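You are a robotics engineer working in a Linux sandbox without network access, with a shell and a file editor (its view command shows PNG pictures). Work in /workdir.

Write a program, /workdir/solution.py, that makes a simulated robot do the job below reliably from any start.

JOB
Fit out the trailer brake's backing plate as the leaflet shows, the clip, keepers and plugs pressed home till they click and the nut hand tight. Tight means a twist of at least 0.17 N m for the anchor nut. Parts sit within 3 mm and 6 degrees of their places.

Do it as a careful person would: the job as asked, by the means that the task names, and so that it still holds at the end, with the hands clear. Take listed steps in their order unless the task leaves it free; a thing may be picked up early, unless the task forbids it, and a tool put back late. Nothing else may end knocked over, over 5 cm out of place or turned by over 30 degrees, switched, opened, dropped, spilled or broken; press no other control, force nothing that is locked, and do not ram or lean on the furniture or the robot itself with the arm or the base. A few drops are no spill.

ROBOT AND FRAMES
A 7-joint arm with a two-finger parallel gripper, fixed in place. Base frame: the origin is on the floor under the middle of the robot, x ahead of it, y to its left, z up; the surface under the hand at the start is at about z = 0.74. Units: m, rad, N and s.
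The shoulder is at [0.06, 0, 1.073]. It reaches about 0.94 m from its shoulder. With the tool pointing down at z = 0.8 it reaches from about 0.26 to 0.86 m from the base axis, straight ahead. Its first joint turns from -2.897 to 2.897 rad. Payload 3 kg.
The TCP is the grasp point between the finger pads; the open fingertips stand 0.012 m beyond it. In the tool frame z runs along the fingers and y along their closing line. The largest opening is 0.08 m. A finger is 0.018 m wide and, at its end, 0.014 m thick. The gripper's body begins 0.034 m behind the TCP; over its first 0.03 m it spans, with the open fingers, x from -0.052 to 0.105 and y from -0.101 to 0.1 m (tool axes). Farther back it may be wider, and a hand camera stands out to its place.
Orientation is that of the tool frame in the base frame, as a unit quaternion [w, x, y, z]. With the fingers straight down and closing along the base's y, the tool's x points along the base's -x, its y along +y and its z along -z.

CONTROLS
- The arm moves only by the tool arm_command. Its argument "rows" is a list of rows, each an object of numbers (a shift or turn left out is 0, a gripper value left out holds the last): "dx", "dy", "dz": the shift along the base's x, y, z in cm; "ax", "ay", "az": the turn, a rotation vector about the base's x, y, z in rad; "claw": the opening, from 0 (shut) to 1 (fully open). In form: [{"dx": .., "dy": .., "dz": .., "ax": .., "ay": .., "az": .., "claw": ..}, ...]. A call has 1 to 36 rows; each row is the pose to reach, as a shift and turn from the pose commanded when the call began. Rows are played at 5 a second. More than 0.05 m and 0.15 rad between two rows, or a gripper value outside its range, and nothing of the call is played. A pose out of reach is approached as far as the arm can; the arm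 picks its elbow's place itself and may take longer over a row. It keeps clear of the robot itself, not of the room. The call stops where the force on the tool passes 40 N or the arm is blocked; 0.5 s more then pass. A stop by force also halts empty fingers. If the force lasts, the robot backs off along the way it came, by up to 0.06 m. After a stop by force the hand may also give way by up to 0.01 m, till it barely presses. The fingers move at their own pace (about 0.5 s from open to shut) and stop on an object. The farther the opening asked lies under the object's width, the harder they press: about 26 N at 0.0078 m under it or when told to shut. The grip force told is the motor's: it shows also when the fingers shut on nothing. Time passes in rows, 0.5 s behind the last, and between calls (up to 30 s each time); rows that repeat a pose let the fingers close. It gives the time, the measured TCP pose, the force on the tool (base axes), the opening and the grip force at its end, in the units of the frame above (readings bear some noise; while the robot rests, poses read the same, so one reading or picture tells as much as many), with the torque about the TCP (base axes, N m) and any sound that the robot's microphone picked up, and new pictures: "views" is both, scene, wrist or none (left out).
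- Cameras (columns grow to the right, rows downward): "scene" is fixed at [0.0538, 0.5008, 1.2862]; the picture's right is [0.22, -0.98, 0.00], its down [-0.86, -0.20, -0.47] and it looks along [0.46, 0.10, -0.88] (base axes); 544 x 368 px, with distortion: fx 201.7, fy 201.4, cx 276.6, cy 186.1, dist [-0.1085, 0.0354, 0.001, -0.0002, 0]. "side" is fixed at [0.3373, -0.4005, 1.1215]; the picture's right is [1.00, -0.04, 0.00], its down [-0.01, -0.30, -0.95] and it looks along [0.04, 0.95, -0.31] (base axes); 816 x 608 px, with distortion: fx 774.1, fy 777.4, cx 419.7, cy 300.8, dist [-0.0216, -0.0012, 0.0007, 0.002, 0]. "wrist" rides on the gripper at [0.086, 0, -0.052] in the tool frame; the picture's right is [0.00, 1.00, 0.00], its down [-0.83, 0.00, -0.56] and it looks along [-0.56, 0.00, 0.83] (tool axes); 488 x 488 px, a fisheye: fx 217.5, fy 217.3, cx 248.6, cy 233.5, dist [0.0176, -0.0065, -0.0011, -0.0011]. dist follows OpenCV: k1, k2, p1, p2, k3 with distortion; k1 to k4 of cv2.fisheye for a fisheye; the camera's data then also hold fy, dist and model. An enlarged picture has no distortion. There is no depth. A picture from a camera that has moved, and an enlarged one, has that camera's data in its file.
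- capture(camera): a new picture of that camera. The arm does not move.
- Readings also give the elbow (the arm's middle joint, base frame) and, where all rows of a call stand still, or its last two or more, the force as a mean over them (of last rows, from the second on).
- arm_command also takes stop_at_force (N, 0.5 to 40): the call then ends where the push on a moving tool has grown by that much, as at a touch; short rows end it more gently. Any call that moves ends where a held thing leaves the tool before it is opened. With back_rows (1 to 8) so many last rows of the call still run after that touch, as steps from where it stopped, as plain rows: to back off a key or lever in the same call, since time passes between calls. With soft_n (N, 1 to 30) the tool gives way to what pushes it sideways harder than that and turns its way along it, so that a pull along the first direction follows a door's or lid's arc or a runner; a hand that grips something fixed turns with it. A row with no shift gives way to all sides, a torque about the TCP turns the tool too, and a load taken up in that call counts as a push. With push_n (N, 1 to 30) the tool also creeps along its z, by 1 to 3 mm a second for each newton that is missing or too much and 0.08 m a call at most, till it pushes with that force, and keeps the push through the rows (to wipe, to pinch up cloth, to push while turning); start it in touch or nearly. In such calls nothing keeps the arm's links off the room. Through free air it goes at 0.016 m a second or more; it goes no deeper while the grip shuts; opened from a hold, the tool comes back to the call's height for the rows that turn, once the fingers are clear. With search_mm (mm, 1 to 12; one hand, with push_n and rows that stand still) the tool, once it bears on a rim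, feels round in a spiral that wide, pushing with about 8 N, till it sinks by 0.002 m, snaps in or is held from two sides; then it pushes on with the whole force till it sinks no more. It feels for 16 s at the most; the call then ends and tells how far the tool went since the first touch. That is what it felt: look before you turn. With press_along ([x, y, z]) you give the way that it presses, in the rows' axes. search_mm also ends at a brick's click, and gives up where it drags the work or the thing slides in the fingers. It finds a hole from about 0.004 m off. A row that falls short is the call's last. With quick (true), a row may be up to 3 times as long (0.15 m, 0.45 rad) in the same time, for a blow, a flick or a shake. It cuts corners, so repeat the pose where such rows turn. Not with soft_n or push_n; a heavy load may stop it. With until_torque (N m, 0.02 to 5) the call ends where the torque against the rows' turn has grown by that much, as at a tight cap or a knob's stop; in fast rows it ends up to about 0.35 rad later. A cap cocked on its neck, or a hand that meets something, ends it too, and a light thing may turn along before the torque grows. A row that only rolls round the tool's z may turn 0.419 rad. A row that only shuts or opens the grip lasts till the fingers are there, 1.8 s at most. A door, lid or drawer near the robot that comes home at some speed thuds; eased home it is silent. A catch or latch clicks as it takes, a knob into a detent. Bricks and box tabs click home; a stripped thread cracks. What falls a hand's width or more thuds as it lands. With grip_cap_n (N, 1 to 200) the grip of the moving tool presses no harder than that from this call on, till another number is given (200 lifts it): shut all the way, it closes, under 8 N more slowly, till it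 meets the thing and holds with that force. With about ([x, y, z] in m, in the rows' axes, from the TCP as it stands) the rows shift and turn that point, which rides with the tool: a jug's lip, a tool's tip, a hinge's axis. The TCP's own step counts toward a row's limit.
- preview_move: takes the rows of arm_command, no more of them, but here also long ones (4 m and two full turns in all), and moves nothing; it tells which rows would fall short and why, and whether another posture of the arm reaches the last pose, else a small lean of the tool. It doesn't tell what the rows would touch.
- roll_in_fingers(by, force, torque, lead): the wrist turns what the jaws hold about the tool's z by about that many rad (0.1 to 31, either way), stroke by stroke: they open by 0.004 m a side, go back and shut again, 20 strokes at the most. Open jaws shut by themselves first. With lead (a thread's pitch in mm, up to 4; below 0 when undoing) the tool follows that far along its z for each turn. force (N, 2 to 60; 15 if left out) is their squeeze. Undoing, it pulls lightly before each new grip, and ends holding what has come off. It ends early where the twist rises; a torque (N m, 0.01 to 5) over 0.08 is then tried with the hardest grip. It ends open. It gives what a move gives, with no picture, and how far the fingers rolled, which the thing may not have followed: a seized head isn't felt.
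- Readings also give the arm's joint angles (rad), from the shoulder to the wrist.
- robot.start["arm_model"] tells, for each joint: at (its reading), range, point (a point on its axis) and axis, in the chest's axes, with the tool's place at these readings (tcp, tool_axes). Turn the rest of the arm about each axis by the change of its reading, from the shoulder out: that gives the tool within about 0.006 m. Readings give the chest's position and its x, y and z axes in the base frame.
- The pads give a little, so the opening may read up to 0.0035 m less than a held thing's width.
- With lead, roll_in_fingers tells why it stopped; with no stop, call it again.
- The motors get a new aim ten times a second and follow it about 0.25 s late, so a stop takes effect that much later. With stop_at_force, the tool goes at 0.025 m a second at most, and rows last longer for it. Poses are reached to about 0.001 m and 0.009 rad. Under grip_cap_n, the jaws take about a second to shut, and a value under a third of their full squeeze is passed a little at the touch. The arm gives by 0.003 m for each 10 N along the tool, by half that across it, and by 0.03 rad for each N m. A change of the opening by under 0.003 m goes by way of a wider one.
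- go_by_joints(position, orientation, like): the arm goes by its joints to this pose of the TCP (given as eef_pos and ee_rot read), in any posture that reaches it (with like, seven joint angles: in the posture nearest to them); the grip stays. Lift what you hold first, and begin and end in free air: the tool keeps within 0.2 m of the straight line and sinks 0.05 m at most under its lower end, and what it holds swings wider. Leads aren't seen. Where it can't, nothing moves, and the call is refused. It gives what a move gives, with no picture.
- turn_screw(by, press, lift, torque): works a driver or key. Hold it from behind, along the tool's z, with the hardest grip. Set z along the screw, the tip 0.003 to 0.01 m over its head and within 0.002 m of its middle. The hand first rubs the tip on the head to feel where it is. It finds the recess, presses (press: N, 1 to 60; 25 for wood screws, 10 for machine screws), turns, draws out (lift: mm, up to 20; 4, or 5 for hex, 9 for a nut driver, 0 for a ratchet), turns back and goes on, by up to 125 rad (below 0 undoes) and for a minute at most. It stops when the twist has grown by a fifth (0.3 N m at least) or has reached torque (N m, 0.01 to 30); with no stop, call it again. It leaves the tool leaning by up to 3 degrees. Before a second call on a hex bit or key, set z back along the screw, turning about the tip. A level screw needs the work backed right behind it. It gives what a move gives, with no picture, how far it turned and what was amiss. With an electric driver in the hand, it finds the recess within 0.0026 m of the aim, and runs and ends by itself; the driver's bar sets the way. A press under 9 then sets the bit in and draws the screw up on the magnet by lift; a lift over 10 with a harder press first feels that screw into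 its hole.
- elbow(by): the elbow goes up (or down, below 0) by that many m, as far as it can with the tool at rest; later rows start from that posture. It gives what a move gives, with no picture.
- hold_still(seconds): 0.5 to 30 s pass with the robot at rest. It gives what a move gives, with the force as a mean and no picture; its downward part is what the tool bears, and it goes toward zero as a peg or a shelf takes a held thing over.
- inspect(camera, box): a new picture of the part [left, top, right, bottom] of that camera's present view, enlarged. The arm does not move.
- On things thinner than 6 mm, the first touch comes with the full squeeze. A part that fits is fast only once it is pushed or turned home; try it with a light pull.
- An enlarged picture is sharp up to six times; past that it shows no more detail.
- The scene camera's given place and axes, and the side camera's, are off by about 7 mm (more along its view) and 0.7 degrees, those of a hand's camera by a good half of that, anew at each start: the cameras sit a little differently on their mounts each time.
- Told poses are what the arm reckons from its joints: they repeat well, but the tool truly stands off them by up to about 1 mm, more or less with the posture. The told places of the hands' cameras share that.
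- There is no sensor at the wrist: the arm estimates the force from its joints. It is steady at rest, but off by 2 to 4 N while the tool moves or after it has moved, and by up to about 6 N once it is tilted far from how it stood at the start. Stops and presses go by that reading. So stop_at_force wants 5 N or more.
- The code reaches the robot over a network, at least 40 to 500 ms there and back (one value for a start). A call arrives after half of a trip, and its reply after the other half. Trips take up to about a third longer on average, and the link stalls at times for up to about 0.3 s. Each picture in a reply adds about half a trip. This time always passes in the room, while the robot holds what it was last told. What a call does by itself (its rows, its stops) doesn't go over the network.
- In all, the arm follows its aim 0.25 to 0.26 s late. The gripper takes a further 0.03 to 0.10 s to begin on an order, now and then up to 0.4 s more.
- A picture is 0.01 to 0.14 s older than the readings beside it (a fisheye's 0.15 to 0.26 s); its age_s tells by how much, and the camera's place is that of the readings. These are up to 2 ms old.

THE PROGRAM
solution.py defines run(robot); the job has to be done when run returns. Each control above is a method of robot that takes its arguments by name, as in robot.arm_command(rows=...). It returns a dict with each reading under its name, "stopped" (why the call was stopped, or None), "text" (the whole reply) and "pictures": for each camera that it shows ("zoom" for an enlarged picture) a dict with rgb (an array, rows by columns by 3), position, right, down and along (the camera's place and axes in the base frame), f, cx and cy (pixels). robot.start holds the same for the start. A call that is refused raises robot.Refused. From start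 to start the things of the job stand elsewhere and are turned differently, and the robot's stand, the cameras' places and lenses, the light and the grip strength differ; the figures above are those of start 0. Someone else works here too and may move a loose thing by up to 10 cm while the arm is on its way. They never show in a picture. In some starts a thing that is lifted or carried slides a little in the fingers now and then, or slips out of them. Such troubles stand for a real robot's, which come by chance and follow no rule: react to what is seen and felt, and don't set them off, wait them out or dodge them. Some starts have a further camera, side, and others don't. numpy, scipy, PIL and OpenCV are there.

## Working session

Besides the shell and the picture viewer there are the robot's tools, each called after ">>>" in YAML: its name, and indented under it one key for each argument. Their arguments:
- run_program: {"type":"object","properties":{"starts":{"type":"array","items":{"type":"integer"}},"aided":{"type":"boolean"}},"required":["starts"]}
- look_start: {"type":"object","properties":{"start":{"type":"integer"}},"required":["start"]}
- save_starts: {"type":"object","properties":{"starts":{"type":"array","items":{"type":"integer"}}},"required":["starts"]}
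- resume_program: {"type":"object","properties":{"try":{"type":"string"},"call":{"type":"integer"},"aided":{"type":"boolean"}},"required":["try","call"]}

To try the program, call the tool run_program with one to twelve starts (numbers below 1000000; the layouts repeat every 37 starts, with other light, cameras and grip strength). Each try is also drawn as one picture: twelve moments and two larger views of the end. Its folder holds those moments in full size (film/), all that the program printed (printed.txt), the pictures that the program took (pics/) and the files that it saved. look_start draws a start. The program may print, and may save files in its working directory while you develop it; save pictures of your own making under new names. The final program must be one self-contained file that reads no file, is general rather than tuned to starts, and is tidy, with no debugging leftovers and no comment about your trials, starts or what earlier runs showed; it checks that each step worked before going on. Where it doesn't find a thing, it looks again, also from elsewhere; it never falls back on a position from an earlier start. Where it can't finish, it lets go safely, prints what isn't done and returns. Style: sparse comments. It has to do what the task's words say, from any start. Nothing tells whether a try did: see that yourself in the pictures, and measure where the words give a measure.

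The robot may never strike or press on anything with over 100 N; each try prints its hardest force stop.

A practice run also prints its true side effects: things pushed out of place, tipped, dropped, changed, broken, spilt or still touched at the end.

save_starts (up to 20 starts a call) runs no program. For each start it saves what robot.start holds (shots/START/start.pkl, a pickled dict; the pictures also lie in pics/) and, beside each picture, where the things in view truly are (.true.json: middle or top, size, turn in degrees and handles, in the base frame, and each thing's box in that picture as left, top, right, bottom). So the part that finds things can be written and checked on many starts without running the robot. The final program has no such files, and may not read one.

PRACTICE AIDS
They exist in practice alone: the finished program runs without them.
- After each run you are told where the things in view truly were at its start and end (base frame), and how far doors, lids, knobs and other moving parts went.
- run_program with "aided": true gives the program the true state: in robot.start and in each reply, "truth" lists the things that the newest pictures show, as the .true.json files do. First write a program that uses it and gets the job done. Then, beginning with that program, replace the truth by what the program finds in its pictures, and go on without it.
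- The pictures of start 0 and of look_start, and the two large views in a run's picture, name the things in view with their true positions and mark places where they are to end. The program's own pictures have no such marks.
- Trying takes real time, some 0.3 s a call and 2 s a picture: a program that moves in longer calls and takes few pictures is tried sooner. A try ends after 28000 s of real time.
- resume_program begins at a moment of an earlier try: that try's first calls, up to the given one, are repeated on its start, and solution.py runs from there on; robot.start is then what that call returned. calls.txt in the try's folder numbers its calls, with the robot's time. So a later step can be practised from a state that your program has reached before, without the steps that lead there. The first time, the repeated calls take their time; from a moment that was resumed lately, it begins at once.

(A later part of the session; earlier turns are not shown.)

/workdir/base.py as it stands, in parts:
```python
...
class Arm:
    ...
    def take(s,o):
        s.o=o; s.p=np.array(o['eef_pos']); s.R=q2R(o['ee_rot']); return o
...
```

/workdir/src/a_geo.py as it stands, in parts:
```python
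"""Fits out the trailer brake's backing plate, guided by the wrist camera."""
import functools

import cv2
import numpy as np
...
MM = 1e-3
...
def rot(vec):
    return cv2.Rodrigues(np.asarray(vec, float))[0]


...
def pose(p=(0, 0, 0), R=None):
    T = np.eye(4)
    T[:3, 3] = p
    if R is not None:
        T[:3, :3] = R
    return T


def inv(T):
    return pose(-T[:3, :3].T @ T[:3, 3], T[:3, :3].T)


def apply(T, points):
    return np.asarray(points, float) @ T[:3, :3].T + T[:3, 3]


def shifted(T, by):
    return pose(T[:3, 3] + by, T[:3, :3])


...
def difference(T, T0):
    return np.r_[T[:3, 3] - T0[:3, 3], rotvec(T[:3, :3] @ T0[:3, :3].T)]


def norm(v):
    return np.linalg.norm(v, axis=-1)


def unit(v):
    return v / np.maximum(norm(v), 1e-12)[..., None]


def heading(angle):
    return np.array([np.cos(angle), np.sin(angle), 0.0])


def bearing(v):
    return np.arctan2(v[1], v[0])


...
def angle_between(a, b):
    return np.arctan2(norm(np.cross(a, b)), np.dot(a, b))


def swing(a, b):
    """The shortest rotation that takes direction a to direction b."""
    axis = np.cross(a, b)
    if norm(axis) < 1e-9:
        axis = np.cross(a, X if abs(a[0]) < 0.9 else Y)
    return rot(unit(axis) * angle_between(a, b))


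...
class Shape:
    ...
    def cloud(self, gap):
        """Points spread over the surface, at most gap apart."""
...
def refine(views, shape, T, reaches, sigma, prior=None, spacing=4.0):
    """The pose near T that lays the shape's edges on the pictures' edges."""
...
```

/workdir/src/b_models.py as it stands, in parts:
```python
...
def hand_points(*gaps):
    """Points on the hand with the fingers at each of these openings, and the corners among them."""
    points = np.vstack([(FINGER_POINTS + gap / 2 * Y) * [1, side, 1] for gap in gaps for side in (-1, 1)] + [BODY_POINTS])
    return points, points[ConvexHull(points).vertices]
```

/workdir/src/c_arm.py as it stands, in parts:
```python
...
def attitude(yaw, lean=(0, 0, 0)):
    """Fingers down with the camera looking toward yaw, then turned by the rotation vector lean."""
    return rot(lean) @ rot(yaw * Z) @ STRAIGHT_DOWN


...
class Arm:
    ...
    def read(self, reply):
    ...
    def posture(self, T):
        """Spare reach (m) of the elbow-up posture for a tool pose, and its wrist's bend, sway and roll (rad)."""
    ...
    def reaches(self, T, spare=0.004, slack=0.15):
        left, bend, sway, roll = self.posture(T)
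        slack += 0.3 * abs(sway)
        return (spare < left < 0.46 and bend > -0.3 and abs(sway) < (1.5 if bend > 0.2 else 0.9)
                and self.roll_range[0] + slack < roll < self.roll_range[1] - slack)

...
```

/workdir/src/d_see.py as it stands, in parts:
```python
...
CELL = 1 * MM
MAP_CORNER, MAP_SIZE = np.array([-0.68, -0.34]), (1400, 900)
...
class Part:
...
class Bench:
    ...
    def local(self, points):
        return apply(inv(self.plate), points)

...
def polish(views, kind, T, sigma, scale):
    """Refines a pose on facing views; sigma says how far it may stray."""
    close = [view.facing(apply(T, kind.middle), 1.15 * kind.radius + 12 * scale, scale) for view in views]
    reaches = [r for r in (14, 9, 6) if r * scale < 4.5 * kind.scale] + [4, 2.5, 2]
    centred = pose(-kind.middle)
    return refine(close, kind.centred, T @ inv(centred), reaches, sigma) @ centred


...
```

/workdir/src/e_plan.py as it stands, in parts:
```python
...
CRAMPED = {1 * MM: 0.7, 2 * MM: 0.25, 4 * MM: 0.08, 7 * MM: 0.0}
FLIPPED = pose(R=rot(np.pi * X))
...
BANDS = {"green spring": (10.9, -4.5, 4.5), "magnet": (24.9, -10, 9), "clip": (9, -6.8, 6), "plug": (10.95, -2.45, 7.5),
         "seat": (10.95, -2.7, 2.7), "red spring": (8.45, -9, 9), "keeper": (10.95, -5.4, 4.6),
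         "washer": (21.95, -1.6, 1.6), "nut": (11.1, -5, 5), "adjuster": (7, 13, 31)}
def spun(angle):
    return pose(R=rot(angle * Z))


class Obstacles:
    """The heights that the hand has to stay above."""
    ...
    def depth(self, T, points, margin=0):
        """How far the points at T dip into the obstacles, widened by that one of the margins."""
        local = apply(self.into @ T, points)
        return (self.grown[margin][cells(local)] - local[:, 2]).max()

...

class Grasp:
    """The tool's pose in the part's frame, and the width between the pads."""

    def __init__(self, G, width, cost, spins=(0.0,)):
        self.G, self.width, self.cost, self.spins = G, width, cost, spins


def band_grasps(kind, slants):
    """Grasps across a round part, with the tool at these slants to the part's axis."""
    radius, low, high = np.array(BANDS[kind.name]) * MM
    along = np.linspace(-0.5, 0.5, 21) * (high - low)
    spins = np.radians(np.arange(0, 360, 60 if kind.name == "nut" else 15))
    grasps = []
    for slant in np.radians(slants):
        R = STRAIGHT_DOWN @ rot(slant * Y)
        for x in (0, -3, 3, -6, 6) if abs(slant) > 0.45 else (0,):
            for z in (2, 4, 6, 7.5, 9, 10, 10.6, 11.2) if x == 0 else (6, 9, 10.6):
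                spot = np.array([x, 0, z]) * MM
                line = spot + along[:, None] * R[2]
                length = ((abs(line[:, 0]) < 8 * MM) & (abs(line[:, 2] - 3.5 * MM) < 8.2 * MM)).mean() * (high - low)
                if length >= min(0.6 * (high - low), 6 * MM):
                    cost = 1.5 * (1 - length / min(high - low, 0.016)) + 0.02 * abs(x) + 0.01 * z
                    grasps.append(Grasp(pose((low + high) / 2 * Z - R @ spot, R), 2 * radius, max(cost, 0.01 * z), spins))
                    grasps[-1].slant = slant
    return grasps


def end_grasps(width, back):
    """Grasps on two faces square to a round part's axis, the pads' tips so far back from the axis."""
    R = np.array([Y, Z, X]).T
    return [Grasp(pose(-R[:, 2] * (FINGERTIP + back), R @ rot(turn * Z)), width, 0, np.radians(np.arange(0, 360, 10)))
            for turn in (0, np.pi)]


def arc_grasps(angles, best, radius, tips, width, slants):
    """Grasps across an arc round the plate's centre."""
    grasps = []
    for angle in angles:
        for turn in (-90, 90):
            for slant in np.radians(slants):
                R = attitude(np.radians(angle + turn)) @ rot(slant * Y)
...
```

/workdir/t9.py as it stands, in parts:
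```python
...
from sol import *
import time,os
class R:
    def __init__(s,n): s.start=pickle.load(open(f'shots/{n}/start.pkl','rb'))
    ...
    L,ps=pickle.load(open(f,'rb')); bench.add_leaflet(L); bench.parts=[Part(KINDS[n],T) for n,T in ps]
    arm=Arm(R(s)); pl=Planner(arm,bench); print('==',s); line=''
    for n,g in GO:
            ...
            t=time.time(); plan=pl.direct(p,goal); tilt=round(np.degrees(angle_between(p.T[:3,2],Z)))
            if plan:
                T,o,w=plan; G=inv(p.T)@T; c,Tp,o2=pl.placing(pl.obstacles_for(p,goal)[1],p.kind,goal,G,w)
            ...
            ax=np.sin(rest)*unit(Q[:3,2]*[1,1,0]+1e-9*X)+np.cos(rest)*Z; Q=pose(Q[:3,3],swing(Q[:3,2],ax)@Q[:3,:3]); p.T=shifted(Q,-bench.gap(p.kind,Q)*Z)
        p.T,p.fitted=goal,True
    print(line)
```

```bash
cd /workdir && python3 - <<'E'
p='src/e_plan.py'; s=open(p).read()
a=s.index('class Grasp:'); 
s=s[:a]+'''class Grasp:
    """The tool's pose in the part's frame, and the width between the pads."""

    def __init__(self, G, width, cost, spins=(0.0,), slant=0.0, askew=0.0):
        self.G, self.width, self.cost, self.spins, self.slant = G, width, cost, spins, slant
        self.askew = pose(R=rot(askew * X))
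        self.span = width + 0.02 * abs(np.sin(askew))


class Reach:
    """A chosen grasp: the tool's pose in the part's frame before and after the fingers shut."""

    def __init__(self, part, grasp, T, opening):
        self.before = inv(part.T) @ T
        self.after = self.before @ inv(grasp.askew)
        self.width, self.opening = grasp.width, opening


def band_grasps(kind, slants, corners=False):
    """Grasps across a round part, with the tool at these slants to the part's axis."""
    radius, low, high = np.array(BANDS[kind.name]) * MM
    along = np.linspace(-0.5, 0.5, 21) * (high - low)
    spins = np.radians(np.arange(30 * corners, 360, 60 if kind.name == "nut" else 15))
    width = 2 * radius / np.cos(np.pi / 6 * corners)
    grasps = []
    for slant in np.radians(slants):
        R = STRAIGHT_DOWN @ rot(slant * Y)
        for x in (0, -3, 3, -6, 6) if abs(slant) > 0.45 else (0,):
            for z in (2, 4, 6, 7.5, 9, 10, 10.6, 11.2) if x == 0 else (6, 9, 10.6):
                spot = np.array([x, 0, z]) * MM
                line = spot + along[:, None] * R[2]
                length = ((abs(line[:, 0]) < 8 * MM) & (abs(line[:, 2] - 3.5 * MM) < 8.2 * MM)).mean() * (high - low)
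                if length >= min(0.6 * (high - low), 6 * MM):
                    cost = 1.5 * max(0, 1 - length / min(high - low, 0.016)) + 0.02 * abs(x) + 0.01 * z + 0.6 * corners
                    grasps.append(Grasp(pose((low + high) / 2 * Z - R @ spot, R), width, cost, spins, slant))
    return grasps


def end_grasps(width, back, cost=0.0):
    """Grasps on two faces square to a round part's axis, the pads' tips so far back from the axis."""
    R = np.array([Y, Z, X]).T
    return [Grasp(pose(-R[:, 2] * (FINGERTIP + back), R @ rot(turn * Z)), width, cost, np.radians(np.arange(0, 360, 10)))
            for turn in (0, np.pi)]


def arc_grasps(kind, slants, askews=(0,)):
    """Grasps across the lever's bow or a shoe's rim; askew ones tip the part as the fingers shut."""
    if kind.name == "lever":
        angles, best, radius, tips, width = np.arange(140, 241, 5), 192, 59.9 * MM, 1.2 * MM, 18 * MM
    else:
        angles, best, radius, tips, width = np.arange(-39, 55, 3), 6, 121.7 * MM, 23.2 * MM, 7 * MM
    if kind.name == "brown shoe":
        angles, best = 180 - angles, 180 - best
    grasps = []
    for angle, turn, slant, askew in itertools.product(angles, (-90, 90), np.radians(slants), np.radians(askews)):
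        R = attitude(np.radians(angle + turn)) @ rot(slant * Y)
        tip = radius * heading(np.radians(angle)) + (tips + 9 * MM * abs(np.sin(slant)) + 0.02 * abs(np.sin(askew))) * Z
        cost = min(((angle - best) / 25) ** 2, abs(angle - best) / 25) + 2 * abs(slant) + 3 * abs(askew)
        grasps.append(Grasp(pose(tip - FINGERTIP * R[:, 2], R), width, cost, askew=askew))
    return grasps


def fitting_grasps(kind):
    """The grasps in which a part can be put in its place."""
    if not kind.round:
        return [grasp for grasp in arc_grasps(kind, (0, -12, 12, -24, 24)) if grasp.cost < 1.5]
    if kind.name == "adjuster":
        return end_grasps(5.8 * MM, 8.2 * MM)
    grasps = band_grasps(kind, (0,) if kind.name in ("nut", "washer") else (0, -8, 8, -16, 16))
    for grasp in grasps:
        grasp.cost += 4 * abs(grasp.slant)
    return grasps


def moving_grasps(kind):
    """All grasps that hold a part, each with a guess at the cost of the pose it can be set down in."""
    if not kind.round:
        return [(0, grasp) for grasp in arc_grasps(kind, (0, -15, 15, -30, 30, 45), (0, -12, 12, -24, 24))]
    slants = range(-100, 101, 5) if kind.reversible else range(-180, 180, 5)
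    grasps = band_grasps(kind, slants) + band_grasps(kind, slants, True) * (kind.name == "nut")
    if kind.name == "adjuster":
        return [(0, grasp) for grasp in grasps + fitting_grasps(kind)]
    beyond = [max(grasp.slant - 0.8, -0.5 - grasp.slant, 0) for grasp in grasps]
    ends = end_grasps(np.ptp(kind.cloud[:, 2]), -5 * MM, 0.8) * (kind.radius < 0.02)
    return [(2 * round(b / 1.57 + 0.3) + 6 * min(b % 1.57, 0.3) ** 2, grasp) for b, grasp in zip(beyond, grasps)] + [
        (2, grasp) for grasp in ends]


def way_out(T):
    """The most upward direction in which open fingers leave a part."""
    return unit(Z - T[2, 1] * T[:3, 1])


def levelled(kind, T):
    """A round part's pose, turned about its own axis till its y is level."""
    return T @ spun(bearing(T[2, :3])) if kind.round and kind.name != "nut" and abs(T[2, 2]) < 0.999 else T


def at_rest(kind, T):
    """The attitude into which a part falls when it is let go on a level surface."""
    if kind.round:
        rest = np.round(angle_between(T[:3, 2], Z) / (np.pi / 2)) * np.pi / 2
        axis = np.sin(rest) * unit(T[:3, 2] * [1, 1, 0]) + np.cos(rest) * Z
        return pose(T[:3, 3], swing(T[:3, 2], axis) @ T[:3, :3])
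    return pose(apply(T, kind.middle), swing(T[:3, 2], Z) @ T[:3, :3]) @ pose(-kind.middle)


class Planner:
    def __init__(self, arm, bench):
        self.arm, self.bench = arm, bench
        self.failed = []

    def strain(self, T):
        """The cost of a tool pose for the arm, infinite if it is out of reach."""
        if T[2, 2] > -0.45 or not self.arm.reaches(T):
            return np.inf
        spare, _, sway, roll = self.arm.posture(T)
        tried = sum(norm(difference(T, F) * [1, 1, 1, 0.04, 0.04, 0.04]) < 0.012 for F in self.failed)
        return (0.5 * (1 + T[2, 2]) + 10 * max(0, 0.03 - spare) + 0.1 * sway ** 2 + 0.015 * abs(roll - self.arm.roll)
                + 0.6 * tried)

    def holds(self, obstacles, poses, width, bound, closed=False):
        """Those of the tool poses that are free and cheaper than the bound: cost, pose and opening to use."""
        found = []
        for T in poses:
            if T[2, 2] > -0.45:
                continue
            best = bound, None
            for spare, extra in ((8 * MM, 0), (4.5 * MM, 0.3)):
                gaps = (width + spare, width)[:1 + closed]
                room = obstacles.room(T, *gaps)
                if room and abs(T[2, 1]) > 0.05:
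                    room = min([room] + [obstacles.room(shifted(T, d * way_out(T)), gaps[0]) for d in (0.008, 0.025)])
                if room and CRAMPED[room] + extra < best[0]:
                    best = CRAMPED[room] + extra, gaps[0]
                if room > 1.5 * MM:
                    break
            cost = best[0] + self.strain(T) if best[1] else bound
            if cost < bound:
                found.append((cost, T, best[1]))
        return sorted(found, key=lambda hold: hold[0]) + [(np.inf, None, None)]

    def taking(self, obstacles, kind, T, grasp, bound):
        sides = [T] + [T @ FLIPPED] * kind.reversible
        poses = [levelled(kind, side) @ spun(spin) @ grasp.G @ grasp.askew for side in sides for spin in grasp.spins]
        return self.holds(obstacles, poses, grasp.span, bound, kind.round and kind.name != "adjuster")[0]

    def placing(self, obstacles, kind, goal, G, width):
        """The best tool pose that has a part, held with G, in its place."""
        if kind.name == "adjuster":
            down = goal @ spun(bearing(-goal[2, :3]))
            poses = [down @ side @ spun(-bearing(G[:3, 2])) @ G for side in (np.eye(4), FLIPPED)]
        elif kind.round:
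            G = FLIPPED @ G if kind.reversible and G[2, 2] > 0 else G
            poses = [goal @ spun(spin) @ G for spin in np.radians(np.arange(0, 360, 10))]
        else:
            poses = [goal @ G]
        return self.holds(obstacles, poses, width, 9)[0]

    def around_goal(self, part, goal):
        return Obstacles(self.bench, part, None if part.kind.round else apply(goal, part.kind.cloud))

    def around_part(self, part):
        """The obstacles for taking a part, and the part as it rests on the map."""
        gap = self.bench.gap(part.kind, part.T)
        resting = Part(part.kind, shifted(part.T, -gap * Z) if gap < 2 * MM else part.T)
        return Obstacles(self.bench, part, None if part.kind.round else apply(resting.T, part.kind.cloud)), resting

    def direct(self, part, goal):
        """How to take the part so that it can go straight to its place."""
        (here, resting), there = self.around_part(part), self.around_goal(part, goal)
        best = 3.0, None
        for grasp in sorted(fitting_grasps(part.kind), key=lambda grasp: grasp.cost):
            if grasp.cost >= best[0]:
                break
            cost, T, opening = self.taking(here, part.kind, resting.T, grasp, best[0] - grasp.cost)
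            if T is not None:
                cost += grasp.cost + self.placing(there, part.kind, goal, grasp.G, grasp.width)[0]
                if cost < best[0]:
                    best = cost, Reach(resting, grasp, T, opening)
        return best[1]

    def indirect(self, part):
        """How to take the part so that it can be set down more handily."""
        kind = part.kind
        (here, resting), there = self.around_part(part), Obstacles(self.bench, part)
        takes, bound = [], np.inf
        for guess, grasp in sorted(moving_grasps(kind), key=lambda option: option[0] + option[1].cost):
            if grasp.cost + guess > bound:
                break
            cost, T, opening = self.taking(here, kind, resting.T, grasp, 3)
            if T is not None:
                takes.append((cost + grasp.cost + guess, cost + grasp.cost, Reach(resting, grasp, T, opening)))
                bound = min(bound, takes[-1][0] + 0.8)
        spots = self.free_spots(there, kind, part.centre)[:3]
        best = np.inf, None
        for _, cost, reach in sorted(takes, key=lambda take: take[0])[:20]:
            cost += self.laying(there, spots, kind, reach.after, reach.width, hasty=True)[0]
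            if cost < best[0]:
                best = cost, reach
        return best[1]

    def free_spots(self, obstacles, kind, near):
        """Flat, open places within easy reach, the best first."""
        heights = obstacles.heights
        steps = cv2.dilate(heights, np.ones((3, 3))) - cv2.erode(heights, np.ones((3, 3))) > 1.5 * MM
        flat, wide = (cv2.distanceTransform((~mask).astype(np.uint8), cv2.DIST_L2, 3)[::8, ::8] * CELL
                      for mask in (steps | (heights > BOARD + MM), heights > BOARD + 6 * MM))
        grid = np.dstack([*np.mgrid[:MAP_SIZE[0]:8, :MAP_SIZE[1]:8] * CELL + MAP_CORNER[:, None, None], heights[::8, ::8]])
        points = apply(self.bench.plate, grid)
        out = norm((points - self.arm.shoulder)[..., :2])
        worth = np.minimum(wide, 0.11) - 0.03 * norm(points - near) - 0.3 * np.maximum(abs(out - 0.58) - 0.08, 0)
        worth[(flat < min(kind.radius, 0.06) + 0.012) | (out > 0.75) | (out < 0.34) | (abs(grid[..., 0]) > 0.5)
              | (abs(grid[..., 1] - 0.04) > 0.2)] = -9
        spots = []
        while len(spots) < 10 and worth.max() > -9:
            spots.append(points[np.unravel_index(worth.argmax(), worth.shape)])
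            worth[norm(points - spots[-1]) < 0.04] = -9
        return spots

    def next_take(self, obstacles, kind, T):
        """The cost of taking up a part again that was let go at T, in a grasp that brings it on."""
        T = at_rest(kind, T)
        T = shifted(T, -self.bench.gap(kind, T) * Z)
        if kind.round and kind.name != "adjuster" and abs(T[2, 2]) < 0.5:
            grasps = band_grasps(kind, (-40, 56), kind.name == "nut")
            grasps = [grasp for grasp in grasps if grasp.cost < 1 and abs(inv(grasp.G)[0, 3]) < 3 * MM][::2]
        else:
            grasps = sorted(fitting_grasps(kind), key=lambda grasp: grasp.cost)[:8]
        best = 2.5
        for grasp in grasps:
            best = min(best, self.taking(obstacles, kind, T, grasp, best)[0])
            if best < 0.3:
                break
        return best

    def laying(self, obstacles, spots, kind, G, width, hasty=False):
        """How to set down a part held with G as near upright as can be: the cost, the tool's pose and the opening."""
        if kind.reversible and G[2, 2] > 0:
            G = FLIPPED @ G
        rests = [(np.pi / 2, 0)] if kind.name == "adjuster" else [(0, 0), (np.pi / 2, 2), (np.pi, 4)][:3 if kind.round else 1]
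        options = []
        for tilt in np.radians(np.arange(-40, 54, 3)):
            R = attitude(0) @ rot(tilt * Y)
            lean = angle_between((R @ G[:3, :3].T)[:, 2], Z)
            options += [(cost + 6 * (lean - rest) ** 2 + 0.2 * tilt ** 2, R) for rest, cost in rests if abs(lean - rest) < 0.35]
        best = np.inf, None, None
        for cost, R in sorted(options, key=lambda option: option[0]):
            body = apply(pose(R=R) @ inv(G), kind.sparse)
            foot = np.r_[apply(pose(R=R) @ inv(G), kind.middle)[:2], body[:, 2].min()]
            tips, corners = (points @ R[2] - foot[2] for points in (FINGER_POINTS, hand_points(width)[1]))
            drop = max(1.2 * MM - tips.min(), 0)
            cost += 120 * drop
            if drop > 4 * MM or corners.min() + drop < -8 * MM:
                continue
            for k, spot in enumerate(spots):
                bound = best[0] - cost - 0.03 * k - 0.3
                if bound < 0:
                    break
                poses = [pose(spot + drop * Z, rot(yaw * Z)) @ pose(-foot, R) for yaw in np.radians(np.arange(0, 360, 30))]
                poses = [T for T in poses if obstacles.depth(T @ inv(G), kind.sparse, 2) < MM]
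                for found, T, opening in self.holds(obstacles, poses, width, bound)[:-1]:
                    found += cost + 0.03 * k
                    if found < best[0] - 0.3:
                        found += 0 if hasty else self.next_take(obstacles, kind, T @ inv(G))
                        best = min(best, (found, T, opening), key=lambda option: option[0])
        return best
'''
open(p,'w').write(s)
p='src/a_geo.py'; s=open(p).read()
s=s.replace("import functools\n","import functools\nimport itertools\n")
open(p,'w').write(s)
p='src/d_see.py'; s=open(p).read()
s=s.replace('''    return refine(close, kind.centred, T @ inv(centred), reaches, sigma) @ centred
''','''    fit = refine(close, kind.centred, T @ inv(centred), reaches, sigma) @ centred
    if kind.round and kind.name != "nut":
        fit = pose(fit[:3, 3], swing(T[:3, 2], fit[:3, 2]) @ T[:3, :3])
    return fit
''')
open(p,'w').write(s)
p='t9.py'; s=open(p).read()
a=s.index("            if plan:"); b=s.index("        p.T,p.fitted=goal,True")
s=s[:a]+'''            deg=lambda T: f"{np.degrees(angle_between(T[:3,2],-Z)):.0f}"
            if plan:
                G=plan.after; c,Tp,o2=pl.placing(pl.around_goal(p,goal),p.kind,goal,G,plan.width)
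                if c>0.45 or deg(Tp)!='0' or V: line+=f"{n}[{tilt}] t{deg(p.T@G)}/{deg(Tp)} "+(f"z{inv(G)[2,3]*1e3:.0f}" if p.kind.round else f"a{np.degrees(bearing(G[:3,3]))%360:.0f}")+f" c{c:.1f}; "
                break
            plan=pl.indirect(p)
            if not plan: line+=f'\\n  {n} [{tilt}] NO PLAN {np.round(bench.local(p.centre),3)}\\n'; break
            G=plan.after; ob=Obstacles(bench,p); c,Tp,o2=pl.laying(ob,pl.free_spots(ob,p.kind,p.centre),p.kind,G,plan.width)
            Q=Tp@inv(G); a=angle_between(Q[:3,2],Z)
            line+=f"<{n}[{tilt}] RE {deg(p.T@plan.before)}/{deg(Tp)} ->{np.degrees(a):.0f} {np.round(bench.local(apply(Q,p.kind.middle)),2)[:2]} c{c:.1f} {time.time()-t:.0f}s> "
            Q=at_rest(p.kind,Q); p.T=shifted(Q,-bench.gap(p.kind,Q)*Z)
'''+s[b:]
s=s.replace("import time,os","import time,os\nV=os.environ.get('V')").replace("print('==',s); line=''","line=f'== {s} '")
open(p,'w').write(s)
E
export OMP_NUM_THREADS=1; (python3 t9.py 0 13 1 3 4 7 > tmp/o1.txt 2>&1 &  python3 t9.py 8 10 18 23 24 > tmp/o2.txt 2>&1; wait); cat tmp/o1.txt tmp/o2.txt
```

```text
Traceback (most recent call last):
  File "/workdir/t9.py", line 25, in <module>
    plan=pl.indirect(p)
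  File "/workdir/src/e_plan.py", line 236, in indirect
    for guess, grasp in sorted(moving_grasps(kind), key=lambda option: option[0] + option[1].cost):
                               ~~~~~~~~~~~~~^^^^^^
  File "/workdir/src/e_plan.py", line 132, in moving_grasps
    ends = end_grasps(np.ptp(kind.cloud[:, 2]), -5 * MM, 0.8) * (kind.radius < 0.02)
           ~~~~~~~~~~~~~~~~~~~~~~~~~~~~~~~~~~~~~~~~~~~~~~~~~~~^~~~~~~~~~~~~~~~~~~~~~
TypeError: can't multiply sequence by non-int of type 'numpy.bool'
Traceback (most recent call last):
  File "/workdir/t9.py", line 25, in <module>
    plan=pl.indirect(p)
  File "/workdir/src/e_plan.py", line 236, in indirect
    for guess, grasp in sorted(moving_grasps(kind), key=lambda option: option[0] + option[1].cost):
                               ~~~~~~~~~~~~~^^^^^^
  File "/workdir/src/e_plan.py", line 132, in moving_grasps
    ends = end_grasps(np.ptp(kind.cloud[:, 2]), -5 * MM, 0.8) * (kind.radius < 0.02)
           ~~~~~~~~~~~~~~~~~~~~~~~~~~~~~~~~~~~~~~~~~~~~~~~~~~~^~~~~~~~~~~~~~~~~~~~~~
TypeError: can't multiply sequence by non-int of type 'numpy.bool'
```

```bash
cd /workdir && sed -i 's/-5 \* MM, 0.8) \* (kind.radius < 0.02)/-5 * MM, 0.8) if kind.radius < 0.02 else []/' src/e_plan.py; export OMP_NUM_THREADS=1; (python3 t9.py 0 13 1 3 4 7 > tmp/o1.txt 2>&1 &  python3 t9.py 8 10 18 23 24 > tmp/o2.txt 2>&1; wait); cat tmp/o1.txt tmp/o2.txt
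```

```text
Traceback (most recent call last):
  File "/workdir/t9.py", line 23, in <module>
    if c>0.45 or deg(Tp)!='0' or V: line+=f"{n}[{tilt}] t{deg(p.T@G)}/{deg(Tp)} "+(f"z{inv(G)[2,3]*1e3:.0f}" if p.kind.round else f"a{np.degrees(bearing(G[:3,3]))%360:.0f}")+f" c{c:.1f}; "
                                                                       ~~~^^^^
  File "/workdir/t9.py", line 20, in <lambda>
    deg=lambda T: f"{np.degrees(angle_between(T[:3,2],-Z)):.0f}"
                                              ~^^^^^^
TypeError: 'NoneType' object is not subscriptable
Traceback (most recent call last):
  File "/workdir/t9.py", line 23, in <module>
    if c>0.45 or deg(Tp)!='0' or V: line+=f"{n}[{tilt}] t{deg(p.T@G)}/{deg(Tp)} "+(f"z{inv(G)[2,3]*1e3:.0f}" if p.kind.round else f"a{np.degrees(bearing(G[:3,3]))%360:.0f}")+f" c{c:.1f}; "
                                                                       ~~~^^^^
  File "/workdir/t9.py", line 20, in <lambda>
    deg=lambda T: f"{np.degrees(angle_between(T[:3,2],-Z)):.0f}"
                                              ~^^^^^^
TypeError: 'NoneType' object is not subscriptable
```

```bash
cd /workdir && python3 - <<'E'
p='t9.py'; s=open(p).read()
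s=s.replace("                if c>0.45","                if Tp is None: line+=f' !!{n} {np.round(inv(G)[:3,3]*1e3,1)} {np.round(G[:3,2],2)}'; break\n                if c>0.45")
open(p,'w').write(s)
E
export OMP_NUM_THREADS=1; (python3 t9.py 0 13 1 3 4 7 > tmp/o1.txt 2>&1 &  python3 t9.py 8 10 18 23 24 > tmp/o2.txt 2>&1; wait); cat tmp/o1.txt tmp/o2.txt
```

```text
== 0 lever[1] t1/0 a195 c0.7; <clip[180] RE 60/28 ->92 [-0.26 -0.15] c2.4 2s> <clip[90] RE 45/37 ->8 [-0.33 -0.15] c0.5 1s> <plug[90] RE 0/1 ->89 [-0.29 -0.05] c2.2 2s> <plug[90] RE 50/37 ->3 [-0.33 -0.12] c0.4 1s>  !!plug [-0.   0.   4.5] [-0.  0. -1.]<plug[90] RE 50/31 ->9 [ 0.5  -0.04] c0.3 1s> <nut[28] RE 2/29 ->1 [ 0.43 -0.11] c0.1 1s> 
== 13 lever[1] t1/0 a195 c0.7; <grey shoe[6] RE 18/1 ->1 [-0.29 -0.05] c0.0 3s>  !!plug [ 0.  -0.   4.5] [-0.  0. -1.]<seat[0] RE 20/16 ->4 [-0.29 -0.05] c0.4 3s> <seat[0] RE 5/4 ->1 [-0.29 -0.05] c0.0 3s> red spring[0] t16/16 z6 c0.1; 
== 1 lever[1] t1/0 a195 c0.7; grey shoe[1] t12/12 a13 c0.3; plug[0] t0/0 z5 c0.7; <seat[0] RE 20/16 ->4 [-0.29 -0.05] c0.4 3s> <seat[0] RE 5/4 ->1 [-0.29 -0.05] c0.0 2s> <keeper[180] RE 20/50 ->110 [-0.26 -0.13] c3.4 2s> <keeper[90] RE 50/34 ->6 [-0.34 -0.15] c0.9 1s> 
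== 3 lever[1] t1/0 a195 c0.7; <plug[180] RE 40/41 ->99 [ 0.33 -0.01] c2.7 2s> <plug[90] RE 50/37 ->3 [ 0.33 -0.01] c0.2 1s> seat[0] t0/0 z11 c0.6; seat[0] t0/0 z11 c0.6; 
== 4 lever[1] t1/0 a195 c0.7; green spring[29] t14/16 z9 c0.0; <plug[90] RE 0/1 ->91 [-0.34  0.  ] c2.2 2s> <plug[90] RE 45/37 ->8 [-0.35  0.04] c0.5 1s>  !!plug [0.  0.  4.5] [-0. -0. -1.]seat[0] t0/0 z11 c0.6; seat[0] t0/0 z11 c0.6; <keeper[0] RE 30/29 ->1 [-0.34  0.  ] c0.1 1s> 
== 7 lever[1] t1/0 a195 c0.7; <plug[90] RE 0/1 ->91 [ 0.46 -0.16] c2.3 2s> <plug[90] RE 50/37 ->3 [ 0.5  -0.15] c0.4 1s> plug[0] t0/0 z5 c0.7; <plug[180] RE 40/47 ->93 [ 0.5  -0.15] c2.7 2s> <plug[90] RE 40/47 ->3 [ 0.5  -0.15] c0.3 1s> 
== 8 lever[1] t11/12 a192 c0.7; <clip[35] RE 0/35 ->0 [-0.27 -0.12] c0.2 2s>  !!plug [-0.   0.   4.5] [ 0. -0. -1.]<red spring[90] RE 25/53 ->168 [-0.36 -0.03] c0.8 3s> <keeper[142] RE 34/19 ->91 [ 0.43 -0.16] c2.3 2s> <keeper[90] RE 30/50 ->10 [ 0.43 -0.16] c0.7 1s> 
== 10 lever[2] t2/0 a195 c0.7; grey shoe[1] t12/12 a341 c0.3;  !!plug [-0.  -0.   4.5] [-0.  0. -1.]seat[0] t0/0 z11 c0.6; red spring[0] t16/16 z6 c0.3; <keeper[180] RE 55/35 ->90 [-0.29 -0.1 ] c2.4 2s> <keeper[90] RE 50/34 ->6 [-0.36 -0.08] c0.8 1s> <nut[26] RE 11/20 ->0 [-0.29 -0.1 ] c0.1 1s> 
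== 18 lever[1] t1/0 a195 c0.7; plug[0] t0/0 z5 c0.7; seat[0] t0/0 z11 c0.6; <keeper[0] RE 45/44 ->1 [-0.33  0.11] c0.3 2s> <nut[0] RE 0/1 ->1 [-0.32 -0.03] c0.0 1s> 
== 23 lever[1] t1/0 a195 c0.7; plug[0] t0/0 z5 c0.7; <adjuster[91] RE 24/19 ->91 [-0.29 -0.05] c0.1 4s> <seat[0] RE 5/4 ->1 [-0.29 -0.05] c0.2 3s> seat[0] t0/0 z11 c0.6; seat[0] t0/0 z11 c0.6; <nut[0] RE 30/29 ->1 [ 0.43 -0.16] c0.1 1s> 
== 24 lever[1] t1/0 a195 c0.7; <clip[35] RE 10/44 ->1 [-0.46 -0.03] c0.7 2s> grey shoe[1] t13/12 a350 c0.3; plug[0] t8/8 z5 c0.7; <red spring[0] RE 30/28 ->2 [-0.33  0.12] c0.2 3s> 
```

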